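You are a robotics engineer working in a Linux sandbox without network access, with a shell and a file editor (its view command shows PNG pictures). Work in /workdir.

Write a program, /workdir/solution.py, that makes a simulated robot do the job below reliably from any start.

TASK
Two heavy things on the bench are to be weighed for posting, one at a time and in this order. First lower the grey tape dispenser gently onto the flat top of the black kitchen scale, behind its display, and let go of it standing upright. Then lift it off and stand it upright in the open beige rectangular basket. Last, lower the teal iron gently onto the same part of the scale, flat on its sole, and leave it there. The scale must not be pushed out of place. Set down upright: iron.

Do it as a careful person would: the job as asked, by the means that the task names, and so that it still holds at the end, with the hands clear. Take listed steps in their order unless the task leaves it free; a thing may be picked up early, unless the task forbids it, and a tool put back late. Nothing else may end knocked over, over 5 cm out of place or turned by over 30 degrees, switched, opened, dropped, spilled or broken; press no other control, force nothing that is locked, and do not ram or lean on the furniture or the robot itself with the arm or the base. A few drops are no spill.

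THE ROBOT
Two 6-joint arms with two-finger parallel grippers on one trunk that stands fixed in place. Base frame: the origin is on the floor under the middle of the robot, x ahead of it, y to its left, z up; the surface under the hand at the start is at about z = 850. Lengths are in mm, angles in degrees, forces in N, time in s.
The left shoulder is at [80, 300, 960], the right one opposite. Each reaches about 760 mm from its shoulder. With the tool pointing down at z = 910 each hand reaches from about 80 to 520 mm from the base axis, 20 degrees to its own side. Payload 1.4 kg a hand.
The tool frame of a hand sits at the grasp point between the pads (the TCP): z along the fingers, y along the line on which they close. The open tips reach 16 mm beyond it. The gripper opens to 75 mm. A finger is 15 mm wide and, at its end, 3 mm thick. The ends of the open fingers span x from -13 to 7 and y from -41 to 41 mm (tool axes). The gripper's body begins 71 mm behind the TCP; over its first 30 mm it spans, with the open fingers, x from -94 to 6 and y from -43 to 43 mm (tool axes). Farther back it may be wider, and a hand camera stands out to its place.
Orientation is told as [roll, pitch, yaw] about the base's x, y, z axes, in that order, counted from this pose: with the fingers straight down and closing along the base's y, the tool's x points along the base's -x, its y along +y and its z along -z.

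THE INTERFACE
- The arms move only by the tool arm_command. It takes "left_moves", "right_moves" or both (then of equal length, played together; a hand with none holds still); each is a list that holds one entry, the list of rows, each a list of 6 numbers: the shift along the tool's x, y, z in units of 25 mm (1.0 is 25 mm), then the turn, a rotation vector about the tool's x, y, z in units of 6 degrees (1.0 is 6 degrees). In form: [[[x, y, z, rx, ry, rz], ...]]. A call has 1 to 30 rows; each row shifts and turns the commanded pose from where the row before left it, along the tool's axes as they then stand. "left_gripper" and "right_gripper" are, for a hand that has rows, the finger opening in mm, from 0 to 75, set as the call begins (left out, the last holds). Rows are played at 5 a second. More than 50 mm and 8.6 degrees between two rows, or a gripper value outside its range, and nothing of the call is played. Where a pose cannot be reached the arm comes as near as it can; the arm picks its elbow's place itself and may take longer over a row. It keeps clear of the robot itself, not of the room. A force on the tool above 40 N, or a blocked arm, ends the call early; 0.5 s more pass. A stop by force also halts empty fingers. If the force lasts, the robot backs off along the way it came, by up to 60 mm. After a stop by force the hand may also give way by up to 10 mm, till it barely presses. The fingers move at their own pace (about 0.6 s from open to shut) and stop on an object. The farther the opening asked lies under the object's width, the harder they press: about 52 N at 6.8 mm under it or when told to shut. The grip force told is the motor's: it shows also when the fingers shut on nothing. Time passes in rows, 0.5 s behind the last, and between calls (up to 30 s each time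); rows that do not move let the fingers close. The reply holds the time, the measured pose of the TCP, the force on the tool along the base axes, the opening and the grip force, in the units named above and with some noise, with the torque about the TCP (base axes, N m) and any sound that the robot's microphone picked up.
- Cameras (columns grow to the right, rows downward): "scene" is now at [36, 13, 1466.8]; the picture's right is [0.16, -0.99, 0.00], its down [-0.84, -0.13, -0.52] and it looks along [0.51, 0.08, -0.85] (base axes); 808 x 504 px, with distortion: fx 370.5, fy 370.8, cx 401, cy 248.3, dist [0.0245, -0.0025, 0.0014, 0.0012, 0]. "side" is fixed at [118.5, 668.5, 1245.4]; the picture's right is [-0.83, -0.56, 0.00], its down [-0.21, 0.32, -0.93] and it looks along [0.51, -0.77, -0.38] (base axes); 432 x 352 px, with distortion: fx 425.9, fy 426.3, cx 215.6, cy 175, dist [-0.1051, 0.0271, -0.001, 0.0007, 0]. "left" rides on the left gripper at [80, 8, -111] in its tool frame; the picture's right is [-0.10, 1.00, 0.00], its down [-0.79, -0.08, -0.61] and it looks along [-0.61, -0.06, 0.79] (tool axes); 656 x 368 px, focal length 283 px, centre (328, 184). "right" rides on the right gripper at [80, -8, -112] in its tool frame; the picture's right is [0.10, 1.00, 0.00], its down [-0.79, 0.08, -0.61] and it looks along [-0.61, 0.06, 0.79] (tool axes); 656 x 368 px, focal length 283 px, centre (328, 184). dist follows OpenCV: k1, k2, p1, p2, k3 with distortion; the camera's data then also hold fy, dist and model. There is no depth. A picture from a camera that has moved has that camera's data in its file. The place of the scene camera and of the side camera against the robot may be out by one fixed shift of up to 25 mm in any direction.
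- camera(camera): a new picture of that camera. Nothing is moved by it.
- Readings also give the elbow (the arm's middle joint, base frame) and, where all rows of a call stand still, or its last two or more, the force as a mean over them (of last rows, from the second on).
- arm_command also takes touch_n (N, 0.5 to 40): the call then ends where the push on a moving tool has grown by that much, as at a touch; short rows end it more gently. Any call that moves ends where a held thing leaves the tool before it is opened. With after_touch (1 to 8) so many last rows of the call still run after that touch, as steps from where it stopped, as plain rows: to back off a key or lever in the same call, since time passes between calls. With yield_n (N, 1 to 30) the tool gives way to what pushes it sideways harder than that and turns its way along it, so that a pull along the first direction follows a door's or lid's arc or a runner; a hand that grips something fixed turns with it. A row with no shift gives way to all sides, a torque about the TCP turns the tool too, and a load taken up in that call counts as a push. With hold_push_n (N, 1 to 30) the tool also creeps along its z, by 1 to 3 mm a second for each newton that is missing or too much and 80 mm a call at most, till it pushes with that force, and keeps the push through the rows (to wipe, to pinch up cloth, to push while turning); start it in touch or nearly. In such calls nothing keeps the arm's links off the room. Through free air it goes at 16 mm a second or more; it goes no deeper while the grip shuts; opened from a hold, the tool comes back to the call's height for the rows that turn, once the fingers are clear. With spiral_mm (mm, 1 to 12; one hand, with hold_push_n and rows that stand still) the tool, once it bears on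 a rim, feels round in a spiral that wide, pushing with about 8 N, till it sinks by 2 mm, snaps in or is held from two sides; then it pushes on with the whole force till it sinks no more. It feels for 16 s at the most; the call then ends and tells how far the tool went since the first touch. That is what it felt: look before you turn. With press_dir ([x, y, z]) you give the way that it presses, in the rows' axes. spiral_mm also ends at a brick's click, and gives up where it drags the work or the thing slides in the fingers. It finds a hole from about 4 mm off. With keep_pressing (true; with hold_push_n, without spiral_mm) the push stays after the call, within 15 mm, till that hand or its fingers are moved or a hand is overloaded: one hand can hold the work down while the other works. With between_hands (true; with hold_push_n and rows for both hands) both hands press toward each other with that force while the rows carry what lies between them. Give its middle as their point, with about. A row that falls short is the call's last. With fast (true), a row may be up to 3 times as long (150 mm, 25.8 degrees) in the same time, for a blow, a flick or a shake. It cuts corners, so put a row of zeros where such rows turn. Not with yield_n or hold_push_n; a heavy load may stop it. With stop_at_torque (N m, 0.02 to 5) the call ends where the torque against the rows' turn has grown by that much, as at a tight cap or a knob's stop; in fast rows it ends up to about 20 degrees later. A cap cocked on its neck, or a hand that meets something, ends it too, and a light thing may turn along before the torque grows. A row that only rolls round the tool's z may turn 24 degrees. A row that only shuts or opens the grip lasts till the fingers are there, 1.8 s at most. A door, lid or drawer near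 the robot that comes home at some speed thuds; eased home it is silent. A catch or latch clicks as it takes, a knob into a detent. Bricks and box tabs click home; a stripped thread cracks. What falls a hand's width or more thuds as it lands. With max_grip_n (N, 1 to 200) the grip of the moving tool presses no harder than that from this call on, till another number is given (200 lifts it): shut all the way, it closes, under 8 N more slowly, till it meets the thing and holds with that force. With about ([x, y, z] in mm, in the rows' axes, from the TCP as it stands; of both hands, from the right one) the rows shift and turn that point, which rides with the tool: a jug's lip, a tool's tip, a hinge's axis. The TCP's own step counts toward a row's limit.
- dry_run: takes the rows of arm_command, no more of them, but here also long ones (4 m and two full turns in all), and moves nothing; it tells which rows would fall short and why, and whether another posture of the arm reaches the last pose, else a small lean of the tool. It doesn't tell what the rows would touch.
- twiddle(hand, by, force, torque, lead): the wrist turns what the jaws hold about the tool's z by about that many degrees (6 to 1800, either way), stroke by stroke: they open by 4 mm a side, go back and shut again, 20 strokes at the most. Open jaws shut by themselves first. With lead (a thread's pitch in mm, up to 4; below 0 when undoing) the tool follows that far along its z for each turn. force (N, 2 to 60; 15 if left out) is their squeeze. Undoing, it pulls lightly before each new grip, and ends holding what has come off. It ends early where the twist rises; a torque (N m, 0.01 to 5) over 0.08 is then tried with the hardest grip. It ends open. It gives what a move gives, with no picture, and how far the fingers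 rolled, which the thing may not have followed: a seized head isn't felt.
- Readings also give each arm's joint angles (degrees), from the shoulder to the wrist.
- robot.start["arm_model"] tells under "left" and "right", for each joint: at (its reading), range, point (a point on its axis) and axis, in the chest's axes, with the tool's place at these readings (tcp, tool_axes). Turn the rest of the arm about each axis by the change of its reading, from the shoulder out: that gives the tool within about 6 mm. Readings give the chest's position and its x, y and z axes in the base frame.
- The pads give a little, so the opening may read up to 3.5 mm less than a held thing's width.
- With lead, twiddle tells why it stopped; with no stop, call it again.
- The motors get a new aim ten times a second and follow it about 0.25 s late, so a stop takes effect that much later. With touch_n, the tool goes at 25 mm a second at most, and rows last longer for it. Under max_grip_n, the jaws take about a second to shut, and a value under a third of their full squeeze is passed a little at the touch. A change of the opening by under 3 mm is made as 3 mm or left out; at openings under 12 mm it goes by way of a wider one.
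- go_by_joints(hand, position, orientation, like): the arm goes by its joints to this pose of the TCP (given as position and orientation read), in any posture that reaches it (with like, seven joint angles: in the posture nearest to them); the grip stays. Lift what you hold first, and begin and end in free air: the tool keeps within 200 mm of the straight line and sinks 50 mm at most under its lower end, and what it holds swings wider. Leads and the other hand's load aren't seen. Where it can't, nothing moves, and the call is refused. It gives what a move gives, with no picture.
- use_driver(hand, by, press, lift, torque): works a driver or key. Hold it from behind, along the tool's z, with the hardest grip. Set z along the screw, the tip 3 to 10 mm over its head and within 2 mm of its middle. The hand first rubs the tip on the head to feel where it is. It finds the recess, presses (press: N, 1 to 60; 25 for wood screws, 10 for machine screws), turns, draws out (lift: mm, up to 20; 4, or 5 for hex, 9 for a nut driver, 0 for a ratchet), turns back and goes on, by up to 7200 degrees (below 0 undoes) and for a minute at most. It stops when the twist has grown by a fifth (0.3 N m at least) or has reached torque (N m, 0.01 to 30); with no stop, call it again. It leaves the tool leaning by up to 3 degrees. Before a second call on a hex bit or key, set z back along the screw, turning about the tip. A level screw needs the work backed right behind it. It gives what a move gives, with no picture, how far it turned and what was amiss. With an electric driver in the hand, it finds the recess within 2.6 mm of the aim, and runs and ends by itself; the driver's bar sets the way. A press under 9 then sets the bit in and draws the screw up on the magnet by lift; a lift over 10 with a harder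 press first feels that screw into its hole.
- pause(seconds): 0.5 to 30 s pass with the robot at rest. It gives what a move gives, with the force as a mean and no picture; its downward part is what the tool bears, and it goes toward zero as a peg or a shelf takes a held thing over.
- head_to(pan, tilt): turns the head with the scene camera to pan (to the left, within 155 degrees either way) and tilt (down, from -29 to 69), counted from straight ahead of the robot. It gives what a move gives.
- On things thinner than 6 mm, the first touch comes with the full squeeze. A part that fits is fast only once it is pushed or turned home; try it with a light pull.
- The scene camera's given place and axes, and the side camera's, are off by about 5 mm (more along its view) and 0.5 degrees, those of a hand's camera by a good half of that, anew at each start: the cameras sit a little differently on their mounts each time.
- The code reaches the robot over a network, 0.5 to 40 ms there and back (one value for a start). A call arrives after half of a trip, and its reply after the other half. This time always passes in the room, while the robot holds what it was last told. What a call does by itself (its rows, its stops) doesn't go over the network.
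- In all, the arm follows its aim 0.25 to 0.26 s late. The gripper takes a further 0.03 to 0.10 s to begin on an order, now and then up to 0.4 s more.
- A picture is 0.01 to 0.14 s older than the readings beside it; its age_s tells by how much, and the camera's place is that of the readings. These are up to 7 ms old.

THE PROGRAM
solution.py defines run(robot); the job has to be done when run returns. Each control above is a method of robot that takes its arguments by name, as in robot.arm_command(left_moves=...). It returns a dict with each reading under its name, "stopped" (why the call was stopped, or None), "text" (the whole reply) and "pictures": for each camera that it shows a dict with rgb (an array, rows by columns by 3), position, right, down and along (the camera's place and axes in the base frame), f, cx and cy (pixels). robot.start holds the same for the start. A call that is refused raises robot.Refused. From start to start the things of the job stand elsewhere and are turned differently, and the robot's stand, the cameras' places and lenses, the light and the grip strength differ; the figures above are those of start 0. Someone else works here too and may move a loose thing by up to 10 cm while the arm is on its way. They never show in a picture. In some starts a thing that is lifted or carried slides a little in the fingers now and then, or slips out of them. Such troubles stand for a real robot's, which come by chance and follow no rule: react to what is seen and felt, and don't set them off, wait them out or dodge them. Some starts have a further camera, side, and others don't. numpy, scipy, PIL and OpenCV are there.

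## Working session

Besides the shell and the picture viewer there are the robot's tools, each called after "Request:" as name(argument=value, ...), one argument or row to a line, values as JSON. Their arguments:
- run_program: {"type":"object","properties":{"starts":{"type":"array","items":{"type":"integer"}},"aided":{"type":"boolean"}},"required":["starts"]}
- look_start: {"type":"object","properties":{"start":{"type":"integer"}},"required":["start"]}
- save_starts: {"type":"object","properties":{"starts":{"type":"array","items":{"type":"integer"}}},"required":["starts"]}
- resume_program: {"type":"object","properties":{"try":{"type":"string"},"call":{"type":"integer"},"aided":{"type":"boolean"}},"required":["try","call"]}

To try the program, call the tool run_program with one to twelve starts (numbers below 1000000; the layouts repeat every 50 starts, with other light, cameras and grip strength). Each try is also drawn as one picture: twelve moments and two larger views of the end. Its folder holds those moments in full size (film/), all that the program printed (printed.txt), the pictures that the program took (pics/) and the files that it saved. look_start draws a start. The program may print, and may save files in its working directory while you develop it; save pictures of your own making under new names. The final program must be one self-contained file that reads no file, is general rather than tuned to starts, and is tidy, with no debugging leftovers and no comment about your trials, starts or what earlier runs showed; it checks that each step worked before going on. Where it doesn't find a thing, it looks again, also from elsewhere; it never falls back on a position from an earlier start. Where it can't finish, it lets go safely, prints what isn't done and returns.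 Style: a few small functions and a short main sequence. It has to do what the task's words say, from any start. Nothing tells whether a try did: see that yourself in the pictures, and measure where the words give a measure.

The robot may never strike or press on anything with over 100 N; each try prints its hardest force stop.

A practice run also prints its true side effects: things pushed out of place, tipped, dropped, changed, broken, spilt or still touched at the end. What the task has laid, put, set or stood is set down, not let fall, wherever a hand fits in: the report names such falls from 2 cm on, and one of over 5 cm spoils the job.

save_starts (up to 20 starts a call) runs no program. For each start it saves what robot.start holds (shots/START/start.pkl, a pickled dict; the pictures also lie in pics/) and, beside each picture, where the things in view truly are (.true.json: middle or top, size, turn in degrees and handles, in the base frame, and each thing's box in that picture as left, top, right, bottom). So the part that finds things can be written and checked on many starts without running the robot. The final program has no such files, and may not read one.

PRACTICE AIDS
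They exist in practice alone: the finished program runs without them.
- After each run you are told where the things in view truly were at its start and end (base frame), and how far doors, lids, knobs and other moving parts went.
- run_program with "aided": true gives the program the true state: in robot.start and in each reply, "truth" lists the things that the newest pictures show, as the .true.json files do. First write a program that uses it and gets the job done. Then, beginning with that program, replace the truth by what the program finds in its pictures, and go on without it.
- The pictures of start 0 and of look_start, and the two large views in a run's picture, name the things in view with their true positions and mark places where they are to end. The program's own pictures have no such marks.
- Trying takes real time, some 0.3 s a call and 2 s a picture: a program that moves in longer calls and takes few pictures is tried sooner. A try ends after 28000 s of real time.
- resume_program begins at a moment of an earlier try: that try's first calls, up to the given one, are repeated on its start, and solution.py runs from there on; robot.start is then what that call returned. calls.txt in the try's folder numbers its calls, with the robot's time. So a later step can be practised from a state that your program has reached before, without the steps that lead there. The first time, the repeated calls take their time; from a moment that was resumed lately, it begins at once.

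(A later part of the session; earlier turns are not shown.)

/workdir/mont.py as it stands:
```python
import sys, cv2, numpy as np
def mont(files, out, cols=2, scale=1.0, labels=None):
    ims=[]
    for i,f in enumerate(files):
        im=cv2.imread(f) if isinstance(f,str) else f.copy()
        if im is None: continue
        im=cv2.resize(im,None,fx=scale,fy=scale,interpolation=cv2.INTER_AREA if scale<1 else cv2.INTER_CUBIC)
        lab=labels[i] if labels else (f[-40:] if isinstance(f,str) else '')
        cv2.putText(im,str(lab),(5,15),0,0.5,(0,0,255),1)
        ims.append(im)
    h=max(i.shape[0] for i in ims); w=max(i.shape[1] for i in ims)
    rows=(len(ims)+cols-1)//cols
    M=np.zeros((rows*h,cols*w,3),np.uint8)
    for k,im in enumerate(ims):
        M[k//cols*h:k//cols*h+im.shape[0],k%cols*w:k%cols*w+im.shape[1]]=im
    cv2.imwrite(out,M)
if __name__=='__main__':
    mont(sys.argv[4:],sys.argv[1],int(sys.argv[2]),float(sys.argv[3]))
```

View /workdir/tmp/m2.png

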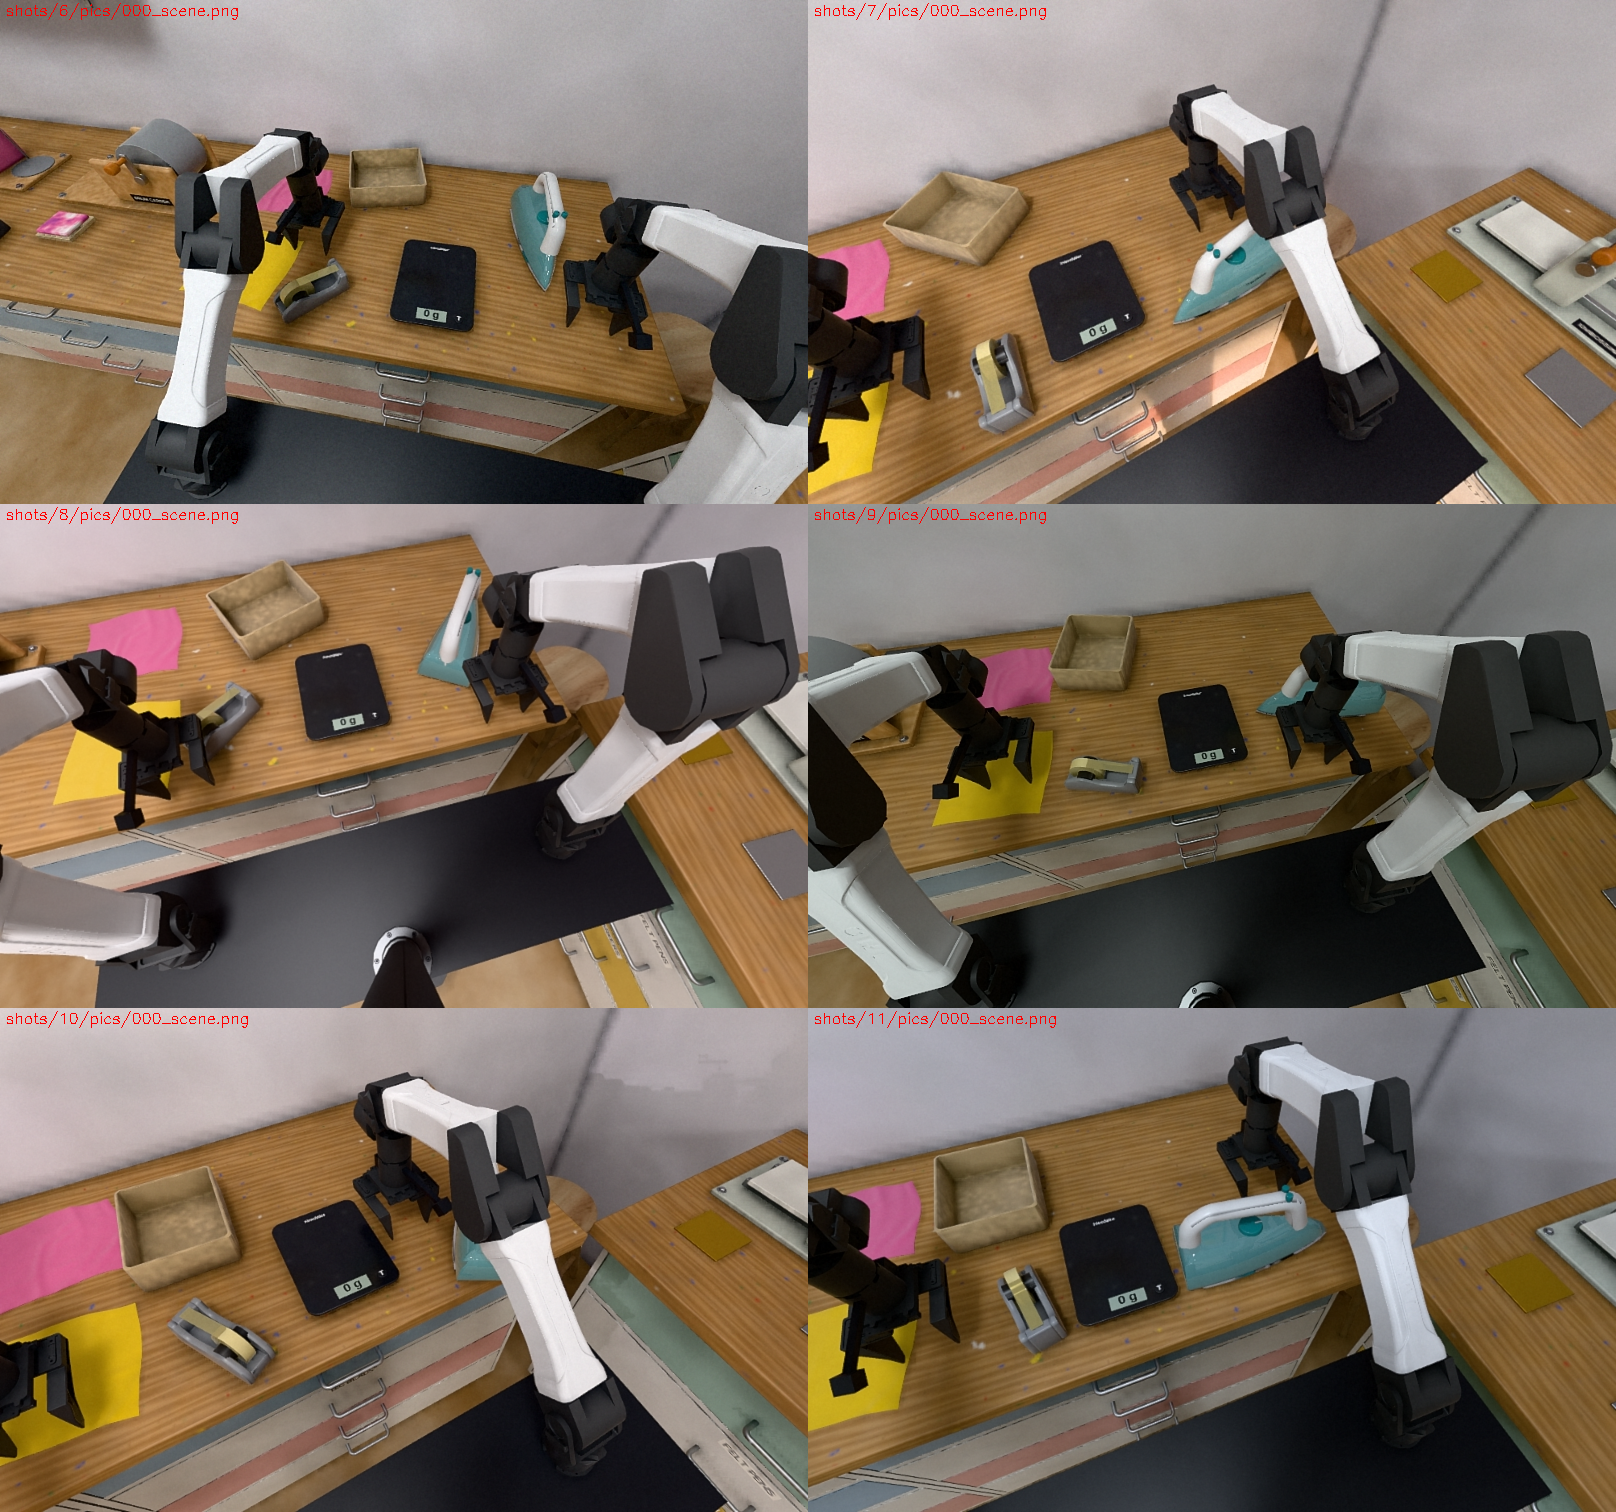

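```bash
cd /workdir; cat > kin.py <<'E'
import numpy as np
from scipy.spatial.transform import Rotation as Rot
R0=np.diag([-1.,1.,-1.])
def rot(axis,deg):
    a=np.asarray(axis,float); return Rot.from_rotvec(a/np.linalg.norm(a)*np.radians(deg)).as_matrix()
def from_rpy(rpy): return Rot.from_euler('xyz',rpy,degrees=True).as_matrix()@R0
def to_rpy(R): return Rot.from_matrix(R@R0).as_euler('xyz',degrees=True)
def pose(r,h): return np.array(r[h+'_position'],float),from_rpy(r[h+'_orientation'])
def fk(m,q):
    R=np.eye(3); t=np.zeros(3)
    for i in range(7):
        a=np.array(m['axis'][i])
        if not a.any(): continue
        Ri=rot(a,q[i]-m['at'][i]); p=np.array(m['point'][i])
        t=t+R@(p-Ri@p); R=R@Ri
    return R@np.array(m['tcp'])+t+[0,0,960],R@np.array(m['tool_axes']).T
def rows_between(p0,Ra,p1,Rb,step=25,turn=5,n=None):
    w=Rot.from_matrix(Ra.T@Rb).as_rotvec()
    if n is None: n=int(max(1,np.ceil(np.linalg.norm(p1-p0)/step),np.ceil(np.degrees(np.linalg.norm(w))/turn)))
    rows=[];R=Ra
    for i in range(n):
        rows.append(list(R.T@(p1-p0)/n/25)+list(np.degrees(w)/n/6)); R=R@Rot.from_rotvec(w/n).as_matrix()
    return [[float(x) for x in r] for r in rows]
def tool(az,tilt): return rot([0,0,1],az)@rot([0,1,0],-tilt)@R0
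E
cat > x1.py <<'E'
def run(robot):
    import pickle
    log=[]
    def show(r,h='left'):
        print(r['t'],r[h+'_position'],r[h+'_orientation'],r[h+'_ft_force'],r[h+'_joint angles'],r['stopped'],list(r.get('pictures',{})))
        log.append(r); return r
    r=show(robot.start)
    r=show(robot.arm_command(left_moves=[[[0,0,-1,0,0,0]]*6],right_moves=[[[0,0,-1,0,0,0]]*6])); print(r['text']); print(r.keys())
    for i in range(3): r=show(robot.arm_command(left_moves=[[[0,0,0,0,0,0]]]))
    for i in range(4): r=show(robot.arm_command(left_moves=[[[0,0,-.08,0,0,0]]]))
    for i in range(4): r=show(robot.arm_command(left_moves=[[[0,0,.08,0,0,0]]]))
    r=robot.dry_run(left_moves=[[[-1,0,0,0,0,0]]*10]); print(r)
    r=show(robot.go_by_joints(hand='right',position=[250,-520,1080],orientation=[0,0,-50]),'right'); print(r['text'])
    r=show(robot.go_by_joints(hand='left',position=[250,520,1080],orientation=[0,0,50]))
    r=show(robot.head_to(pan=0,tilt=52)); print(r['text'])
    r=show(robot.camera(camera='scene')); print(r['text'])
    for p,az,t in [([400,200,1000],0,0),([400,170,980],-90,0),([420,170,980],90,0),([400,170,1000],-40,-20),([420,170,930],-20,40),([520,170,960],-15,50),([660,190,1000],-10,60)]:
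        try:
            r=show(robot.go_by_joints(hand='left',position=p,orientation=list(to_rpy(tool(az,t))))); print(p,to_rpy(tool(az,t)))
            r=show(robot.camera(camera='left'))
            if t>=40: r=show(robot.camera(camera='scene')); r=show(robot.camera(camera='side'))
        except robot.Refused as e: print('refused',e)
    for p,az,t in [([500,-380,1060],0,30),([520,-300,1060],-30,40),([480,-480,1060],30,30),([600,-380,1080],0,40)]:
        try:
            r=show(robot.go_by_joints(hand='right',position=p,orientation=list(to_rpy(tool(az,t)))),'right'); print(p,to_rpy(tool(az,t)))
            r=show(robot.camera(camera='right'),'right')
        except robot.Refused as e: print('refused',e)
    pickle.dump(log,open('log.pkl','wb'))
E
cat kin.py x1.py > solution.py
```

```text
(no output)
```

Request:
run_program(
  starts=[0],
  aided=true,
)

```text
start 0: the program crashed; ended at 10 s after 14 calls; force stops 0; side effects: none; picture: runs/002_start0/film.png
truly, at the start (base frame, mm): tape dispenser middle [423.0, 173.0, 886.0], turned 81.0 degrees; kitchen scale pan top [528.0, -50.0, 868.0], turned -90.0 degrees; scrap basket top [715.0, 171.0, 856.0], turned -174.0 degrees; iron middle [642.0, -385.0, 926.0], turned 78.0 degrees; felt square middle [492.0, 388.0, 851.0], its own corners [[400.0, 498.0, 851.0], [381.0, 302.0, 851.0], [578.0, 282.0, 852.0], [598.0, 478.0, 851.0]], 100% lying open; kitchen scale tare button middle [424.0, -105.0, 869.0], slid to -0.0 (shut 0.0, open 2.0); iron heat dial middle [645.0, -370.0, 929.0], turned to 0.0 degrees (shut 0.0, open 270.0); kitchen scale middle [510.0, -50.0, 859.0], turned -90.0 degrees; scrap basket middle [715.0, 171.0, 885.0], turned -174.0 degrees; linen square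 middle [765.0, 386.0, 851.0], its own corners [[656.0, 483.0, 852.0], [665.0, 288.0, 851.0], [862.0, 296.0, 853.0], [853.0, 490.0, 853.0]], 100% lying open; tailors chalk drawer middle [586.0, -3.0, 688.0], slid to 0.0 (shut 0.0, open 382.0); drum carder crank middle [596.0, 670.0, 996.0], turned to 0.0 degrees (shut 0.0, open 360.0)
truly, at the end (base frame, mm): tape dispenser middle [423.0, 173.0, 886.0], turned 81.0 degrees; kitchen scale pan top [528.0, -50.0, 868.0], turned -90.0 degrees; scrap basket top [715.0, 171.0, 856.0], turned -174.0 degrees; iron middle [642.0, -385.0, 926.0], turned 78.0 degrees; felt square middle [492.0, 388.0, 851.0], its own corners [[400.0, 498.0, 851.0], [381.0, 302.0, 851.0], [578.0, 282.0, 852.0], [598.0, 478.0, 851.0]], 100% lying open; kitchen scale tare button middle [424.0, -105.0, 869.0], slid to -0.0 (shut 0.0, open 2.0); iron heat dial middle [645.0, -370.0, 929.0], turned to 0.0 degrees (shut 0.0, open 270.0); kitchen scale middle [510.0, -50.0, 859.0], turned -90.0 degrees; scrap basket middle [715.0, 171.0, 885.0], turned -174.0 degrees; linen square middle [765.0, 386.0, 851.0], its own corners [[656.0, 483.0, 852.0], [665.0, 288.0, 851.0], [862.0, 296.0, 853.0], [853.0, 490.0, 853.0]], 100% lying open
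truly, parts that move: kitchen scale tare button slides from 0 (shut) to 2 (open) mm: -0 at the start, -0 to -0 on the way, -0 at the end; iron heat dial turns from 0 (shut) to 270 (open) degrees: 0 at the start, 0 to 0 on the way, 0 at the end; tailors chalk drawer slides from 0 (shut) to 382 (open) mm: 0 at the start, 0 to 0 on the way, 0 at the end; drum carder crank turns from 0 (shut) to 360 (open) degrees: 0 at the start, 0 to 0 on the way, 0 at the end
0], 'size': [188.0, 158.0], 'yaw': -174.0}, {'name': 'iron', 'centre': [642.0, -385.0, 926.0], 'size': [280.0, 115.0, 151.0], 'yaw': 78.0, 'tilt': 0, 'foot_top_z': [850.0, 1001.0], 'handles': [[644.0, -375.0, 979.0]]}, {'name': 'felt square', 'centre': [492.0, 388.0, 851.0], 'corners': [[381.0, 302.0, 851.0], [578.0, 282.0, 852.0], [598.0, 478.0, 851.0], [400.0, 498.0, 851.0]], 'top_z': 852.0, 'own_corners': [[400.0, 498.0, 851.0], [381.0, 302.0, 851.0], [578.0, 282.0, 852.0], [598.0, 478.0, 851.0]], 'lies_open': 1.0}, {'name': 'kitchen scale tare button', 'centre': [424.0, -105.0, 869.0], 'handles': [[424.0, -105.0, 871.0]], 'moves': 'slides', 'axis': [0.0, 0.0, -1.0], 'now': -0.0, 'shut_open': [0.0, 2.0]}, {'name': 'iron heat dial', 'centre': [645.0, -370.0, 929.0], 'handles': [[645.0, -370.0, 930.0]], 'moves': 'turns', 'axis': [0.0, 0.0, -1.0], 'pivot': [645.0, -370.0, 924.0], 'now': 0.0, 'shut_open': [0.0, 270.0]}, {'name': 'kitchen scale', 'centre': [510.0, -50.0, 859.0], 'size': [170.0, 220.0, 18.0], 'yaw': -90.0, 'tilt': 0, 'foot_top_z': [850.0, 868.0]}, {'name': 'scrap basket', 'centre': [715.0, 171.0, 885.0], 'size': [200.0, 170.0, 70.0], 'yaw': -174.0, 'tilt': 0, 'foot_top_z': [850.0, 920.0]}, {'name': 'linen square', 'centre': [765.0, 386.0, 851.0], 'corners': [[656.0, 483.0, 852.0], [665.0, 288.0, 851.0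], [862.0, 296.0, 853.0], [853.0, 490.0, 853.0]], 'top_z': 853.0, 'own_corners': [[656.0, 483.0, 852.0], [665.0, 288.0, 851.0], [862.0, 296.0, 853.0], [853.0, 490.0, 853.0]], 'lies_open': 1.0}, {'name': 'drum carder crank', 'centre': [596.0, 670.0, 996.0], 'handles': [[570.0, 670.0, 1020.0]], 'moves': 'turns', 'axis': [1.0, 0.0, 0.0], 'pivot': [619.0, 670.0, 960.0], 'now': 0.0, 'shut_open': [0.0, 360.0]}], 'pictures': {}}
Traceback (most recent call last):
  File "solution.py", line 37, in run
    r=show(robot.go_by_joints(hand='right',position=[250,-520,1080],orientation=[0,0,-50]),'right'); print(r['text'])
           ~~~~~~~~~~~~~~~~~~^^^^^^^^^^^^^^^^^^^^^^^^^^^^^^^^^^^^^^^^^^^^^^^^^^^^^^^^^^^^^
Refused: it found no way there; nothing moved
```

```bash
cd /workdir; ls runs/002_start0 runs/002_start0/*/; cut -c1-900 runs/002_start0/printed.txt | head -70; cat runs/002_start0/calls.txt | cut -c1-200
```

```text
runs/002_start0:
calls.txt
film
film.png
pics
printed.txt
solution.py

runs/002_start0/film/:
00_0s.png
01_0s.png
02_0s.png
03_5s.png
04_5s.png
05_5s.png
06_5s.png
07_5s.png
08_5s.png
09_10s.png
10_10s.png
11_10s.png

runs/002_start0/pics/:
000_left.json
000_left.png
000_right.json
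000_right.png
000_scene.json
000_scene.png
000_side.json
000_side.png
0.0 [396.7, 297.4, 886.2] [-0.4, 0.0, -0.6] [-0.1, 0.3, -0.1] [0.3, 26.6, 0.0, 93.2, 60.2, 89.6, -0.4] None ['scene', 'right', 'left', 'side']
1.8 [395.9, 297.4, 1009.0] [-0.5, -0.2, -0.6] [-0.2, 0.3, -0.6] [0.3, 25.2, 0.0, 67.1, 87.6, 89.5, -0.4] None []
t: 1.8
left_position: [395.9, 297.4, 1009.0]
left_orientation: [-0.5, -0.2, -0.6]
left_ft_force: [-0.2, 0.3, -0.6]
left_moment: [0.01, -0.02, 0.0]
left_width: 75.0
left_gripper_force: 0.1
left_joint angles: [0.3, 25.2, 0.0, 67.1, 87.6, 89.5, -0.4]
left_elbow: [191.9, 299.2, 1199.2]
left hand out of reach, approached as far as the arm can: row 6 (row 6: joint 4 at its end (1 is at the shoulder); short by 26.0 mm and 0.0 degrees)
right_position: [395.6, -300.8, 1010.1]
right_orientation: [0.3, -0.2, 0.0]
right_ft_force: [-7.8, -0.6, -5.0]
right_moment: [-0.03, -0.05, 0.02]
right_width: 75.0
right_gripper_force: 0.0
right_joint angles: [-0.3, 25.1, 0.0, 67.0, 87.7, 89.7, -0.2]
right_elbow: [192.1, -301.2, 1199.1]
right hand out of reach, approached as far as the arm can: row 6 (row 6: joint 4 at its end (1 is at the shoulder); short by 23.0 mm and 0.0 degrees)
left joints allow a turn about the tool's z of: [120.0, -120.0]
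right joints allow a turn about the tool's z of: [120.0, -120.0]
chest position: [0.2, 0.0, 960.0]
chest axes: [[1.0, 0.0, 0.0], [0.0, 1.0, 0.0], [0.0, 0.0, 1.0]]
head pan, tilt: [9.0, 58.6]
dict_keys(['stopped', 'text', 't', 'left_position', 'left_orientation', 'left_ft_force', 'left_moment', 'left_width', 'left_gripper_force', 'left_joint angles', 'left_elbow', 'left hand out of reach, approached as far as the arm can', 'right_position', 'right_orientation', 'right_ft_force', 'right_moment', 'right_width', 'right_gripper_force', 'right_joint angles', 'right_elbow', 'right hand out of reach, approached as far as the arm can', "left joints allow a turn about the tool's z of", "right joints allow a turn about the tool's z of", 'chest position', 'chest axes', 'head pan, tilt', 'truth', 'pictures'])
2.5 [395.9, 297.5, 1009.0] [-0.5, -0.1, -0.6] [-1.3, -0.8, -1.4] [0.3, 25.2, 0.0, 67.1, 87.6, 89.5, -0.4] None []
3.2 [395.9, 297.5, 1009.0] [-0.5, -0.1, -0.6] [-2.1, -0.3, -0.6] [0.3, 25.2, 0.0, 67.1, 87.6, 89.5, -0.4] None []
3.9 [396.0, 297.5, 1009.0] [-0.5, -0.1, -0.6] [-1.2, 0.2, -0.6] [0.3, 25.2, 0.0, 67.1, 87.6, 89.5, -0.4] None []
4.6 [395.6, 297.5, 1009.2] [-0.4, 0.0, -0.6] [-0.6, 0.1, -1.1] [0.3, 25.2, 0.0, 67.0, 87.8, 89.6, -0.4] None []
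5.4 [395.5, 297.6, 1009.3] [-0.4, 0.0, -0.6] [1.5, 0.2, -0.2] [0.2, 25.1, 0.0, 67.1, 87.8, 89.6, -0.4] None []
6.1 [395.5, 297.6, 1009.3] [-0.4, 0.0, -0.6] [-0.3, 0.0, -0.9] [0.2, 25.1, 0.0, 67.1, 87.8, 89.6, -0.4] None []
6.8 [395.5, 297.6, 1009.4] [-0.4, 0.0, -0.6] [0.4, 0.2, -1.6] [0.2, 25.1, 0.0, 67.0, 87.8, 89.6, -0.4] None []
7.5 [395.5, 297.6, 1009.4] [-0.4, 0.0, -0.6] [1.1, -0.3, -0.2] [0.2, 25.1, 0.0, 67.0, 87.8, 89.6, -0.4] None []
8.2 [395.9, 297.9, 1009.1] [-0.4, -0.1, -0.6] [0.5, -0.7, 1.1] [0.2, 25.1, 0.0, 67.1, 87.7, 89.6, -0.4] None []
9.0 [395.9, 297.9, 1006.7] [-0.4, -0.1, -0.6] [3.5, -0.2, 1.9] [0.2, 25.1, 0.0, 67.6, 87.2, 89.6, -0.4] None []
9.7 [395.4, 296.7, 1004.2] [-0.4, 0.1, -0.7] [0.7, 0.3, -0.3] [0.4, 25.1, 0.0, 68.3, 86.8, 89.6, -0.4] None []
{'stopped': None, 'text': 'left hand would fall short: row 1, 2, 3, 4, 5, 6, 7, 8, 9, 10 (row 1: joint 4 at its end (1 is at the shoulder); short by 9.0 mm and 0.0 degrees; no clear posture reaches the last pose from here)', 'left hand would fall short': 'row 1, 2, 3, 4, 5, 6, 7, 8, 9, 10 (row 1: joint 4 at its end (1 is at the shoulder); short by 9.0 mm and 0.0 degrees; no clear posture reaches the last pose from here)', 'truth': [{'name': 'tape dispenser', 'centre': [423.0, 173.0, 886.0], 'size': [150.0, 58.0, 72.0], 'yaw': 81.0, 'tilt': 0, 'foot_top_z': [850.0, 922.0]}, {'name': 'kitchen scale pan', 'top': [528.0, -50.0, 868.0], 'size': [146.0, 140.0], 'yaw': -90.0}, {'name': 'scrap basket', 'top': [715.0, 171.0, 856.0], 'size': [188.0, 158.0], 'yaw': -174.0}, {'name': 'iron', 'centre': [642.0, -385.0, 926.0], 'size': [280.0, 115.0, 151.0], 'yaw': 78.0, 'tilt': 0, 'foot_top_z': [850.0
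Traceback (most recent call last):
  File "solution.py", line 37, in run
    r=show(robot.go_by_joints(hand='right',position=[250,-520,1080],orientation=[0,0,-50]),'right'); print(r['text'])
           ~~~~~~~~~~~~~~~~~~^^^^^^^^^^^^^^^^^^^^^^^^^^^^^^^^^^^^^^^^^^^^^^^^^^^^^^^^^^^^^
Refused: it found no way there; nothing moved
1 1.8 s arm_command
2 2.5 s arm_command
3 3.2 s arm_command
4 3.9 s arm_command
5 4.6 s arm_command
6 5.4 s arm_command
7 6.1 s arm_command
8 6.8 s arm_command
9 7.5 s arm_command
10 8.2 s arm_command
11 9.0 s arm_command
12 9.7 s arm_command
13 9.7 s dry_run
```

```bash
cd /workdir; cat >> kin.py <<'E'
L1,L2,BEND,L3,L4,OFF=264.0,252.2,13.76,74.0,166.3,44.0
def ik(h,p,R):
    """returns joints (az,q2,q3,q4,q5,q6) and slack in mm"""
    s=1 if h=='left' else -1
    W=np.asarray(p,float)-L4*R[:,2]-OFF*R[:,0]-[60,300*s,960]
    az=np.arctan2(W[1],W[0]); e=np.array([np.cos(az),np.sin(az),0]); n=np.array([-e[1],e[0],0])
    z=R[:,2]; q5=np.arcsin(np.clip(z@n,-1,1)); phi=np.arctan2(z@e,z[2])%(2*np.pi)
    r=np.hypot(W[0],W[1])-20-L3*np.sin(phi); hh=W[2]-L3*np.cos(phi)
    d=np.hypot(r,hh); slack=L1+L2-d
    c=np.clip((d*d-L1*L1-L2*L2)/(2*L1*L2),-1,1); b=np.arccos(c)
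    q2=np.arctan2(r,hh)-np.arctan2(L2*np.sin(b),L1+L2*np.cos(b)); q3=b+np.radians(BEND)
    q4=phi-q2-q3
    a5=-np.cos(phi)*e+np.sin(phi)*np.array([0,0,1.])
    q6=np.arctan2(R[:,1]@a5,-R[:,0]@a5)
    return np.degrees([az,q2,q3,q4,q5,q6]),slack
def ok(h,p,R,m=3):
    q,sl=ik(h,p,R)
    return sl>m and -88+m<q[1]<118-m and q[2]<175-m and abs(q[3])<88-m and abs(q[4])<88-m and abs(q[5])<118-m
E
python3 -c "
from kin import *
import pickle
d=pickle.load(open('shots/0/start.pkl','rb'))
rng=np.random.default_rng(0)
np.set_printoptions(precision=1,suppress=True)
for h in ['left','right']:
  m=d['arm_model'][h]
  for i in range(3):
    q=np.array(m['at'])+rng.uniform(-30,30,7); p,R=fk(m,q); print(h,q,ik(h,p,R))
for h,l in [('left',[([250,520,1080],50,20),([400,200,1000],0,0),([400,170,980],-90,0),([420,170,980],90,0),([400,170,1000],-40,-20),([420,170,930],-20,40),([520,170,960],-15,50),([660,190,1000],-10,60)]),('right',[([250,-520,1080],-50,20),([500,-380,1060],0,30),([520,-300,1060],-30,40),([480,-480,1060],30,30),([600,-380,1080],0,40)])]:
  for p,a,t in l: print(h,p,a,t,ik(h,p,tool(a,t)),ok(h,p,tool(a,t)))
"
```

```text
left [  8.5  12.8 -27.5  64.2  79.  114.3   6. ] (array([-8.5, 12.8, 64.2, 79. , 24.3, -6.1]), np.float64(49.11562970152744))
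left [ 14.   29.2  26.1 112.2  30.3 111.  -28.3] (array([-14.1,  29.2, 112.1,  30.4,  21. ,  28.3]), np.float64(178.73089700488345))
left [ 14.1   7.1  21.8  95.7  48.2  84.9 -28.7] (array([-14.1,   7.1,  95.7,  48.2,  -5.1,  28.6]), np.float64(126.29219028112112))
right [-22.9  37.    8.8 100.2  52.7 119.6  28.6] (array([-22.9,  37. , 100.2,  52.7, -29.6,  28.6]), np.float64(139.95998793658782))
right [ 10.8  35.8  11.3  86.6  37.8 103.    1.3] (array([ 10.8,  35.8,  86.6,  37.8, -13. ,   1.3]), np.float64(100.77711071899654))
right [-11.7  25.9  23.4 119.3  51.2  94.  -10.9] (array([-11.7,  25.9, 119.3,  51.2,  -4. , -10.9]), np.float64(203.81539932656034))
left [250, 520, 1080] 50 20 (array([49.1, -0.7, 81.8, 78.8,  0.3, -0.8]), np.float64(88.35607777851078)) True
left [400, 200, 1000] 0 0 (array([-14.6,  29.4,  62.8,  87.8,   0. , -14.6]), np.float64(46.57057196117438)) False
left [400, 170, 980] -90 0 (array([-27.1,  24.8,  74.3,  80.9,   0. ,  62.9]), np.float64(70.3809747266252)) True
left [420, 170, 980] 90 0 (array([ -13.4,   21.9,   78.4,   79.7,    0. , -103.4]), np.float64(79.91236354875815)) True
left [400, 170, 1000] -40 -20 (array([-24.9,  61.5,  13.8, 124.1,   5.1,  14.2]), np.float64(-10.037025567097658)) False
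left [420, 170, 930] -20 40 (array([-19.8,   0.7, 121.9,  17.4,  -0.1,   0.1]), np.float64(213.18309879433764)) True
left [520, 170, 960] -15 50 (array([-16. ,  13.1, 106.6,  10.4,   0.8,  -0.6]), np.float64(160.1746368548122)) True
left [660, 190, 1000] -10 60 (array([-10.5,  35.2,  72.5,  12.3,   0.4,  -0.2]), np.float64(66.2675256079861)) True
right [250, -520, 1080] -50 20 (array([-49.1,  -0.7,  81.8,  78.8,  -0.3,   0.8]), np.float64(88.35607777851078)) True
right [500, -380, 1060] 0 30 (array([-11.5,  24.9,  57.7,  67.9,   5.7,  -9.9]), np.float64(37.38411674585973)) True
right [520, -300, 1060] -30 40 (array([  5.3,  20.9,  66.7,  58. , -21.8,  28.4]), np.float64(54.10454172700929)) True
right [480, -480, 1060] 30 30 (array([-28. ,  45.6,  21.1,  96.3,  25.1, -54.2]), np.float64(1.0486578090337844)) False
right [600, -380, 1080] 0 40 (array([-9.7, 50.7, 13.8, 75.9,  6.2, -7.5]), np.float64(-9.0565729948529)) False
```

```bash
cd /workdir; cat > x1.py <<'E'
def run(robot):
    import pickle
    log=[]
    def show(r,h='left'):
        print(r['t'],r[h+'_position'],r[h+'_orientation'],r[h+'_ft_force'],r[h+'_joint angles'],r['stopped'],list(r.get('pictures',{})))
        log.append(r); return r
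    r=show(robot.start)
    r=show(robot.arm_command(left_moves=[[[0,0,-1,0,0,0]]*4],right_moves=[[[0,0,-1,0,0,0]]*4]))
    for i in range(4): r=show(robot.arm_command(left_moves=[[[0,0,-.08,0,0,0]]]))
    for i in range(4): r=show(robot.arm_command(left_moves=[[[0,0,.08,0,0,0]]]))
    r=show(robot.go_by_joints(hand='right',position=[250,-520,1080],orientation=list(to_rpy(tool(-50,20)))),'right'); print(r['text'])
    r=show(robot.go_by_joints(hand='left',position=[250,520,1080],orientation=list(to_rpy(tool(50,20)))))
    r=show(robot.head_to(pan=0,tilt=52)); print(r['text'])
    r=show(robot.camera(camera='scene')); print(r['text'])
    for p,az,t in [([400,200,980],0,0),([400,170,980],-90,0),([420,170,980],90,0),([400,170,1000],-20,20),([400,170,960],-20,40),([520,170,980],-15,50),([660,190,1000],-10,60)]:
        try:
            r=show(robot.go_by_joints(hand='left',position=p,orientation=list(to_rpy(tool(az,t))))); print('  ',p,to_rpy(tool(az,t)))
            r=show(robot.camera(camera='left'))
            if t>=40: r=show(robot.camera(camera='scene')); r=show(robot.camera(camera='side'))
        except robot.Refused as e: print('refused',e)
    for p,az,t in [([500,-380,1060],0,30),([520,-300,1060],-30,40),([500,-480,1050],20,45),([620,-380,1060],0,50),([560,-380,1000],0,50)]:
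        try:
            r=show(robot.go_by_joints(hand='right',position=p,orientation=list(to_rpy(tool(az,t)))),'right'); print('  ',p,to_rpy(tool(az,t)))
            r=show(robot.camera(camera='right'),'right')
        except robot.Refused as e: print('refused',e)
    pickle.dump(log,open('log.pkl','wb'))
E
cat kin.py x1.py > solution.py
```

```text
(no output)
```

Request:
run_program(
  starts=[0],
)

```text
start 0: the program crashed; ended at 11 s after 13 calls; force stops 0; side effects: none; picture: runs/003_start0/film.png
truly, at the start (base frame, mm): tape dispenser middle [423.0, 173.0, 886.0], turned 81.0 degrees; kitchen scale pan top [528.0, -50.0, 868.0], turned -90.0 degrees; scrap basket top [715.0, 171.0, 856.0], turned -174.0 degrees; iron middle [642.0, -385.0, 926.0], turned 78.0 degrees; felt square middle [492.0, 388.0, 851.0], its own corners [[400.0, 498.0, 851.0], [381.0, 302.0, 851.0], [578.0, 282.0, 852.0], [598.0, 478.0, 851.0]], 100% lying open; kitchen scale tare button middle [424.0, -105.0, 869.0], slid to -0.0 (shut 0.0, open 2.0); iron heat dial middle [645.0, -370.0, 929.0], turned to 0.0 degrees (shut 0.0, open 270.0); kitchen scale middle [510.0, -50.0, 859.0], turned -90.0 degrees; scrap basket middle [715.0, 171.0, 885.0], turned -174.0 degrees; linen square middle [765.0, 386.0, 851.0], its own corners [[656.0, 483.0, 852.0], [665.0, 288.0, 851.0], [862.0, 296.0, 853.0], [853.0, 490.0, 853.0]], 100% lying open; tailors chalk drawer middle [586.0, -3.0, 688.0], slid to 0.0 (shut 0.0, open 382.0); drum carder crank middle [596.0, 670.0, 996.0], turned to 0.0 degrees (shut 0.0, open 360.0)
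truly, at the end (base frame, mm): tape dispenser middle [423.0, 173.0, 886.0], turned 81.0 degrees; kitchen scale pan top [528.0, -50.0, 868.0], turned -90.0 degrees; scrap basket top [715.0, 171.0, 856.0], turned -174.0 degrees; iron middle [642.0, -385.0, 926.0], turned 78.0 degrees; foil board middle [220.0, -700.0, 852.0], turned -180.0 degrees; embossing mill crank middle [100.0, -783.0, 1001.0], turned to 0.0 degrees (shut 0.0, open 1080.0); felt square middle [492.0, 388.0, 851.0], its own corners [[400.0, 498.0, 851.0], [381.0, 302.0, 851.0], [578.0, 282.0, 852.0], [598.0, 478.0, 851.0]], 100% lying open; drum carder crank middle [596.0, 670.0, 996.0], turned to 0.0 degrees (shut 0.0, open 360.0); embossing mill bed middle [200.0, -900.0, 885.0], slid to 0.0 (shut 0.0, open 200.0); embossing mill pattern roll middle [100.0, -900.0, 916.0], turned to 0.0 degrees (shut 0.0, open 360.0); iron heat dial middle [645.0, -370.0, 929.0], turned to 0.0 degrees (shut 0.0, open 270.0)
truly, parts that move: kitchen scale tare button slides from 0 (shut) to 2 (open) mm: -0 at the start, -0 to -0 on the way, -0 at the end; iron heat dial turns from 0 (shut) to 270 (open) degrees: 0 at the start, 0 to 0 on the way, 0 at the end; tailors chalk drawer slides from 0 (shut) to 382 (open) mm: 0 at the start, 0 to 0 on the way, 0 at the end; drum carder crank turns from 0 (shut) to 360 (open) degrees: 0 at the start, 0 to 0 on the way, 0 at the end; embossing mill crank turns from 0 (shut) to 1080 (open) degrees: 0 at the start, 0 to 0 on the way, 0 at the end; embossing mill bed slides from 0 (shut) to 200 (open) mm: 0 at the start, 0 to 0 on the way, 0 at the end; embossing mill pattern roll turns from 0 (shut) to 360 (open) degrees: 0 at the start, 0 to 0 on the way, 0 at the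 end
 297.4, 986.7] [-0.5, 0.4, -0.6] [4.4, -0.1, 1.2] [0.3, 25.0, 0.0, 72.4, 82.9, 89.5, -0.4] None []
7.2 [396.9, 297.2, 984.6] [-0.5, 0.4, -0.7] [4.2, -0.4, 1.6] [0.3, 25.0, 0.0, 73.0, 82.4, 89.5, -0.4] None []
8.5 [253.4, -523.3, 1080.5] [-0.2, -20.4, -49.6] [2.8, -2.1, 3.5] [-48.9, 0.0, 0.0, 81.2, 78.4, 90.4, 0.6] None []
t: 8.5
left_position: [397.0, 297.0, 984.6]
left_orientation: [-0.5, 0.4, -0.7]
left_ft_force: [2.8, -0.8, 2.0]
left_moment: [-0.02, 0.04, 0.04]
left_width: 75.0
left_gripper_force: 0.0
left_joint angles: [0.3, 25.0, 0.0, 73.0, 82.4, 89.5, -0.4]
left_elbow: [191.9, 299.2, 1199.2]
right_position: [253.4, -523.3, 1080.5]
right_orientation: [-0.2, -20.4, -49.6]
right_ft_force: [2.8, -2.1, 3.5]
right_moment: [-0.09, -0.04, -0.02]
right_width: 75.0
right_gripper_force: 0.1
right_joint angles: [-48.9, 0.0, 0.0, 81.2, 78.4, 90.4, 0.6]
right_elbow: [73.0, -315.1, 1223.9]
chest position: [0.1, 0.0, 960.0]
chest axes: [[1.0, -0.0001, 0.0], [0.0001, 1.0, 0.0], [0.0, 0.0, 1.0]]
head pan, tilt: [9.0, 58.6]
9.8 [252.3, 523.2, 1079.8] [0.3, -20.5, 50.0] [2.5, 0.0, 3.1] [-49.0, -0.3, 0.0, 81.7, 78.1, 90.7, 1.0] None []
10.9 [252.4, 523.0, 1079.9] [0.3, -20.5, 50.0] [2.1, 1.6, 2.8] [-49.0, -0.4, 0.0, 81.7, 78.2, 90.7, 1.0] None []
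t: 10.9
left_position: [252.4, 523.0, 1079.9]
left_orientation: [0.3, -20.5, 50.0]
left_ft_force: [2.1, 1.6, 2.8]
left_moment: [0.07, 0.0, 0.03]
left_width: 75.0
left_gripper_force: 0.0
left_joint angles: [-49.0, -0.4, 0.0, 81.7, 78.2, 90.7, 1.0]
left_elbow: [72.2, 313.9, 1224.0]
right_position: [253.1, -523.4, 1080.4]
right_orientation: [-0.2, -20.4, -49.7]
right_ft_force: [3.2, -2.1, 2.5]
right_moment: [-0.1, -0.06, -0.03]
right_width: 75.0
right_gripper_force: 0.1
right_joint angles: [-49.0, -0.1, 0.0, 81.2, 78.4, 90.5, 0.6]
right_elbow: [73.0, -315.1, 1223.9]
chest position: [0.2, 0.0, 960.0]
chest axes: [[1.0, 0.0, 0.0], [0.0, 1.0, 0.0], [0.0, 0.0, 1.0]]
head pan, tilt: [0.0, 52.0]
Traceback (most recent call last):
  File "solution.py", line 56, in run
    r=show(robot.camera(camera='scene')); print(r['text'])
  File "solution.py", line 47, in show
    print(r['t'],r[h+'_position'],r[h+'_orientation'],r[h+'_ft_force'],r[h+'_joint angles'],r['stopped'],list(r.get('pictures',{})))
          ~^^^^^
KeyError: 't'
```

```bash
cd /workdir; python3 - <<'E'
s=open('x1.py').read()
s=s.replace("        print(r['t'],r[h+'_position'],r[h+'_orientation'],r[h+'_ft_force'],r[h+'_joint angles'],r['stopped'],list(r.get('pictures',{})))","        if 't' in r: print(r['t'],r[h+'_position'],r[h+'_orientation'],r[h+'_ft_force'],r[h+'_joint angles'],r['stopped'],list(r.get('pictures',{})))")
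s=s.replace("; print(r['text'])\n","\n")
s=s.replace("def run(robot):\n","def run(robot):\n    import sys; sys.stdout=open('out.txt','w',buffering=1)\n")
open('x1.py','w').write(s)
E
cat kin.py x1.py > solution.py
```

```text
(no output)
```

Request:
run_program(
  starts=[0],
)

```text
start 0: the program ran to its end; ended at 26 s after 43 calls; force stops 0; side effects: none; picture: runs/004_start0/film.png
truly, at the start (base frame, mm): tape dispenser middle [423.0, 173.0, 886.0], turned 81.0 degrees; kitchen scale pan top [528.0, -50.0, 868.0], turned -90.0 degrees; scrap basket top [715.0, 171.0, 856.0], turned -174.0 degrees; iron middle [642.0, -385.0, 926.0], turned 78.0 degrees; felt square middle [492.0, 388.0, 851.0], its own corners [[400.0, 498.0, 851.0], [381.0, 302.0, 851.0], [578.0, 282.0, 852.0], [598.0, 478.0, 851.0]], 100% lying open; kitchen scale tare button middle [424.0, -105.0, 869.0], slid to -0.0 (shut 0.0, open 2.0); iron heat dial middle [645.0, -370.0, 929.0], turned to 0.0 degrees (shut 0.0, open 270.0); kitchen scale middle [510.0, -50.0, 859.0], turned -90.0 degrees; scrap basket middle [715.0, 171.0, 885.0], turned -174.0 degrees; linen square middle [765.0, 386.0, 851.0], its own corners [[656.0, 483.0, 852.0], [665.0, 288.0, 851.0], [862.0, 296.0, 853.0], [853.0, 490.0, 853.0]], 100% lying open; tailors chalk drawer middle [586.0, -3.0, 688.0], slid to 0.0 (shut 0.0, open 382.0); drum carder crank middle [596.0, 670.0, 996.0], turned to 0.0 degrees (shut 0.0, open 360.0)
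truly, at the end (base frame, mm): tape dispenser middle [423.0, 173.0, 886.0], turned 81.0 degrees; kitchen scale pan top [528.0, -50.0, 868.0], turned -90.0 degrees; scrap basket top [715.0, 171.0, 856.0], turned -174.0 degrees; iron middle [642.0, -385.0, 926.0], turned 78.0 degrees; iron heat dial middle [645.0, -370.0, 929.0], turned to 0.0 degrees (shut 0.0, open 270.0); scrap basket middle [715.0, 171.0, 885.0], turned -174.0 degrees; linen square middle [765.0, 386.0, 851.0], its own corners [[656.0, 483.0, 852.0], [665.0, 288.0, 851.0], [862.0, 296.0, 853.0], [853.0, 490.0, 853.0]], 100% lying open; felt square middle [492.0, 388.0, 851.0], its own corners [[400.0, 498.0, 851.0], [381.0, 302.0, 851.0], [578.0, 282.0, 852.0], [598.0, 478.0, 851.0]], 100% lying open; kitchen scale middle [510.0, -50.0, 859.0], turned -90.0 degrees; kitchen scale tare button middle [424.0, -105.0, 869.0], slid to -0.0 (shut 0.0, open 2.0); tailors chalk drawer middle [586.0, -3.0, 688.0], slid to 0.0 (shut 0.0, open 382.0)
truly, parts that move: kitchen scale tare button slides from 0 (shut) to 2 (open) mm: -0 at the start, -0 to -0 on the way, -0 at the end; iron heat dial turns from 0 (shut) to 270 (open) degrees: 0 at the start, 0 to 0 on the way, 0 at the end; tailors chalk drawer slides from 0 (shut) to 382 (open) mm: 0 at the start, 0 to 0 on the way, 0 at the end; drum carder crank turns from 0 (shut) to 360 (open) degrees: 0 at the start, 0 to 0 on the way, 0 at the end; embossing mill bed slides from 0 (shut) to 200 (open) mm: 0 at the start, 0 to 0 on the way, 0 at the end
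```

```bash
cd /workdir; ls runs/004_start0 runs/004_start0/pics | tr '\n' ' '; cat runs/004_start0/out.txt; python3 mont.py tmp/m1.png 3 1 $(ls runs/004_start0/pics/*_left.png | tail -7) $(ls runs/004_start0/pics/*_right.png | tail -5)
```

```text
runs/004_start0: calls.txt film film.png log.pkl out.txt pics printed.txt solution.py  runs/004_start0/pics: 000_left.json 000_left.png 000_right.json 000_right.png 000_scene.json 000_scene.png 000_side.json 000_side.png 015_scene.json 015_scene.png 017_left.json 017_left.png 019_left.json 019_left.png 021_left.json 021_left.png 024_left.json 024_left.png 026_left.json 026_left.png 027_scene.json 027_scene.png 028_side.json 028_side.png 030_left.json 030_left.png 031_scene.json 031_scene.png 032_side.json 032_side.png 034_left.json 034_left.png 035_scene.json 035_scene.png 036_side.json 036_side.png 038_right.json 038_right.png 040_right.json 040_right.png 042_right.json 042_right.png 044_right.json 044_right.png 047_right.json 047_right.png 0.0 [396.7, 297.4, 886.2] [-0.4, 0.0, -0.6] [-0.1, 0.3, -0.1] [0.3, 26.6, 0.0, 93.2, 60.2, 89.6, -0.4] None ['scene', 'right', 'left', 'side']
1.4 [396.1, 297.6, 981.4] [-0.5, 0.7, -0.6] [-0.9, 0.2, -2.2] [0.2, 25.1, 0.0, 73.7, 81.9, 89.5, -0.4] None []
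2.1 [396.1, 297.4, 984.0] [-0.5, 0.6, -0.6] [-1.3, -0.1, -3.5] [0.3, 25.1, 0.0, 73.1, 82.4, 89.5, -0.4] None []
2.8 [396.5, 297.6, 986.3] [-0.5, 0.5, -0.6] [1.4, 0.3, -1.0] [0.2, 25.1, 0.0, 72.6, 82.9, 89.5, -0.4] None []
3.5 [396.1, 297.4, 987.6] [-0.5, 0.6, -0.6] [-3.9, -0.2, -1.9] [0.3, 25.1, 0.0, 72.3, 83.3, 89.5, -0.4] None []
4.2 [396.6, 297.8, 990.0] [-0.5, 0.4, -0.6] [-0.3, -0.4, -1.1] [0.2, 25.1, 0.0, 71.6, 83.7, 89.5, -0.4] None []
5.1 [396.8, 297.8, 990.1] [-0.5, 0.3, -0.6] [7.1, 0.0, 2.2] [0.2, 25.0, 0.0, 71.7, 83.7, 89.5, -0.4] None []
5.8 [397.3, 297.3, 989.4] [-0.5, 0.2, -0.6] [2.8, 0.0, 1.4] [0.3, 25.1, 0.0, 71.8, 83.4, 89.5, -0.4] None []
6.5 [396.9, 297.4, 986.7] [-0.5, 0.4, -0.6] [4.4, -0.1, 1.2] [0.3, 25.0, 0.0, 72.4, 82.9, 89.5, -0.4] None []
7.2 [396.9, 297.2, 984.6] [-0.5, 0.4, -0.7] [4.2, -0.4, 1.6] [0.3, 25.0, 0.0, 73.0, 82.4, 89.5, -0.4] None []
8.5 [251.7, -522.5, 1080.0] [-0.2, -20.3, -49.8] [2.0, -0.6, 1.6] [-49.1, -0.4, 0.0, 81.6, 78.4, 90.4, 0.7] None []
9.8 [252.3, 523.4, 1078.8] [0.5, -20.0, 50.0] [4.2, 2.4, 4.5] [-48.9, 0.1, 0.0, 81.5, 78.4, 90.9, 1.0] None []
10.9 [252.0, 523.0, 1078.8] [0.5, -20.0, 50.0] [2.6, 2.1, 1.6] [-48.9, 0.0, 0.0, 81.5, 78.6, 90.9, 1.0] None []
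12.4 [399.0, 199.6, 982.5] [-0.2, -0.4, -0.4] [-6.1, 0.9, -2.5] [14.7, 27.9, 0.0, 69.1, 82.6, 89.9, 14.3] None []
   [400, 200, 980] [0. 0. 0.]
13.6 [401.4, 169.9, 977.4] [-0.5, 0.2, -89.5] [9.1, -3.5, 2.8] [27.0, 25.6, 0.0, 73.7, 81.1, 89.9, -62.6] None []
   [400, 170, 980] [  0.   0. -90.]
15.4 [420.0, 168.1, 976.7] [0.6, -0.1, 89.6] [-0.3, -0.2, -0.4] [13.7, 22.6, 0.0, 78.1, 79.9, 90.0, 103.3] None []
   [420, 170, 980] [ 0.  0. 90.]
16.8 [400.5, 170.5, 997.3] [-0.3, -19.3, -19.4] [3.3, -0.7, 0.1] [20.7, 12.0, 0.0, 87.1, 61.6, 90.1, 1.3] None []
   [400, 170, 1000] [ 1.59027734e-15 -2.00000000e+01 -2.00000000e+01]
17.9 [402.2, 169.7, 960.2] [-0.4, -39.7, -19.4] [5.0, -1.9, 2.9] [21.0, -4.5, 0.0, 119.7, 25.1, 90.6, 1.2] None []
   [400, 170, 960] [-1.59027734e-15 -4.00000000e+01 -2.00000000e+01]
18.9 [515.4, 169.1, 980.4] [-0.4, -49.6, -14.7] [-6.4, 2.4, -1.6] [16.2, 11.3, 0.0, 103.6, 15.4, 90.7, 0.9] None []
   [520, 170, 980] [  0. -50. -15.]
20.0 [655.9, 189.3, 1002.5] [-0.5, -59.8, -9.5] [-9.6, 1.3, -2.7] [10.6, 34.3, 0.0, 73.3, 12.6, 90.4, 0.6] None []
   [660, 190, 1000] [  0. -60. -10.]
21.3 [498.8, -379.2, 1062.8] [-0.2, -30.4, 0.1] [4.0, -0.6, 3.5] [-11.3, 24.3, 0.0, 58.0, 67.8, 84.5, -9.9] None []
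   [500, -380, 1060] [  0. -30.   0.]
22.2 [520.5, -299.7, 1056.3] [-0.5, -39.4, -29.4] [9.8, 0.9, 5.7] [5.2, 21.4, 0.0, 66.5, 58.2, 111.6, 28.2] None []
   [520, -300, 1060] [-3.18055468e-15 -4.00000000e+01 -3.00000000e+01]
23.4 [497.6, -480.7, 1049.6] [0.2, -44.6, 19.4] [-4.7, 3.3, -4.2] [-30.4, 24.5, 0.0, 65.3, 57.9, 57.4, -40.2] None []
   [500, -480, 1050] [ 4.77083202e-15 -4.50000000e+01  2.00000000e+01]
24.4 [617.0, -375.0, 1060.9] [0.1, -49.5, 0.6] [-8.7, 2.9, -4.2] [-9.5, 34.0, 0.0, 53.3, 43.6, 82.3, -6.6] None []
   [620, -380, 1060] [  0. -50.   0.]
25.6 [561.9, -379.0, 997.5] [0.1, -49.4, -0.2] [6.7, 0.0, 2.4] [-11.0, 18.8, 0.0, 90.0, 22.4, 81.7, -7.1] None []
   [560, -380, 1000] [  0. -50.   0.]
```

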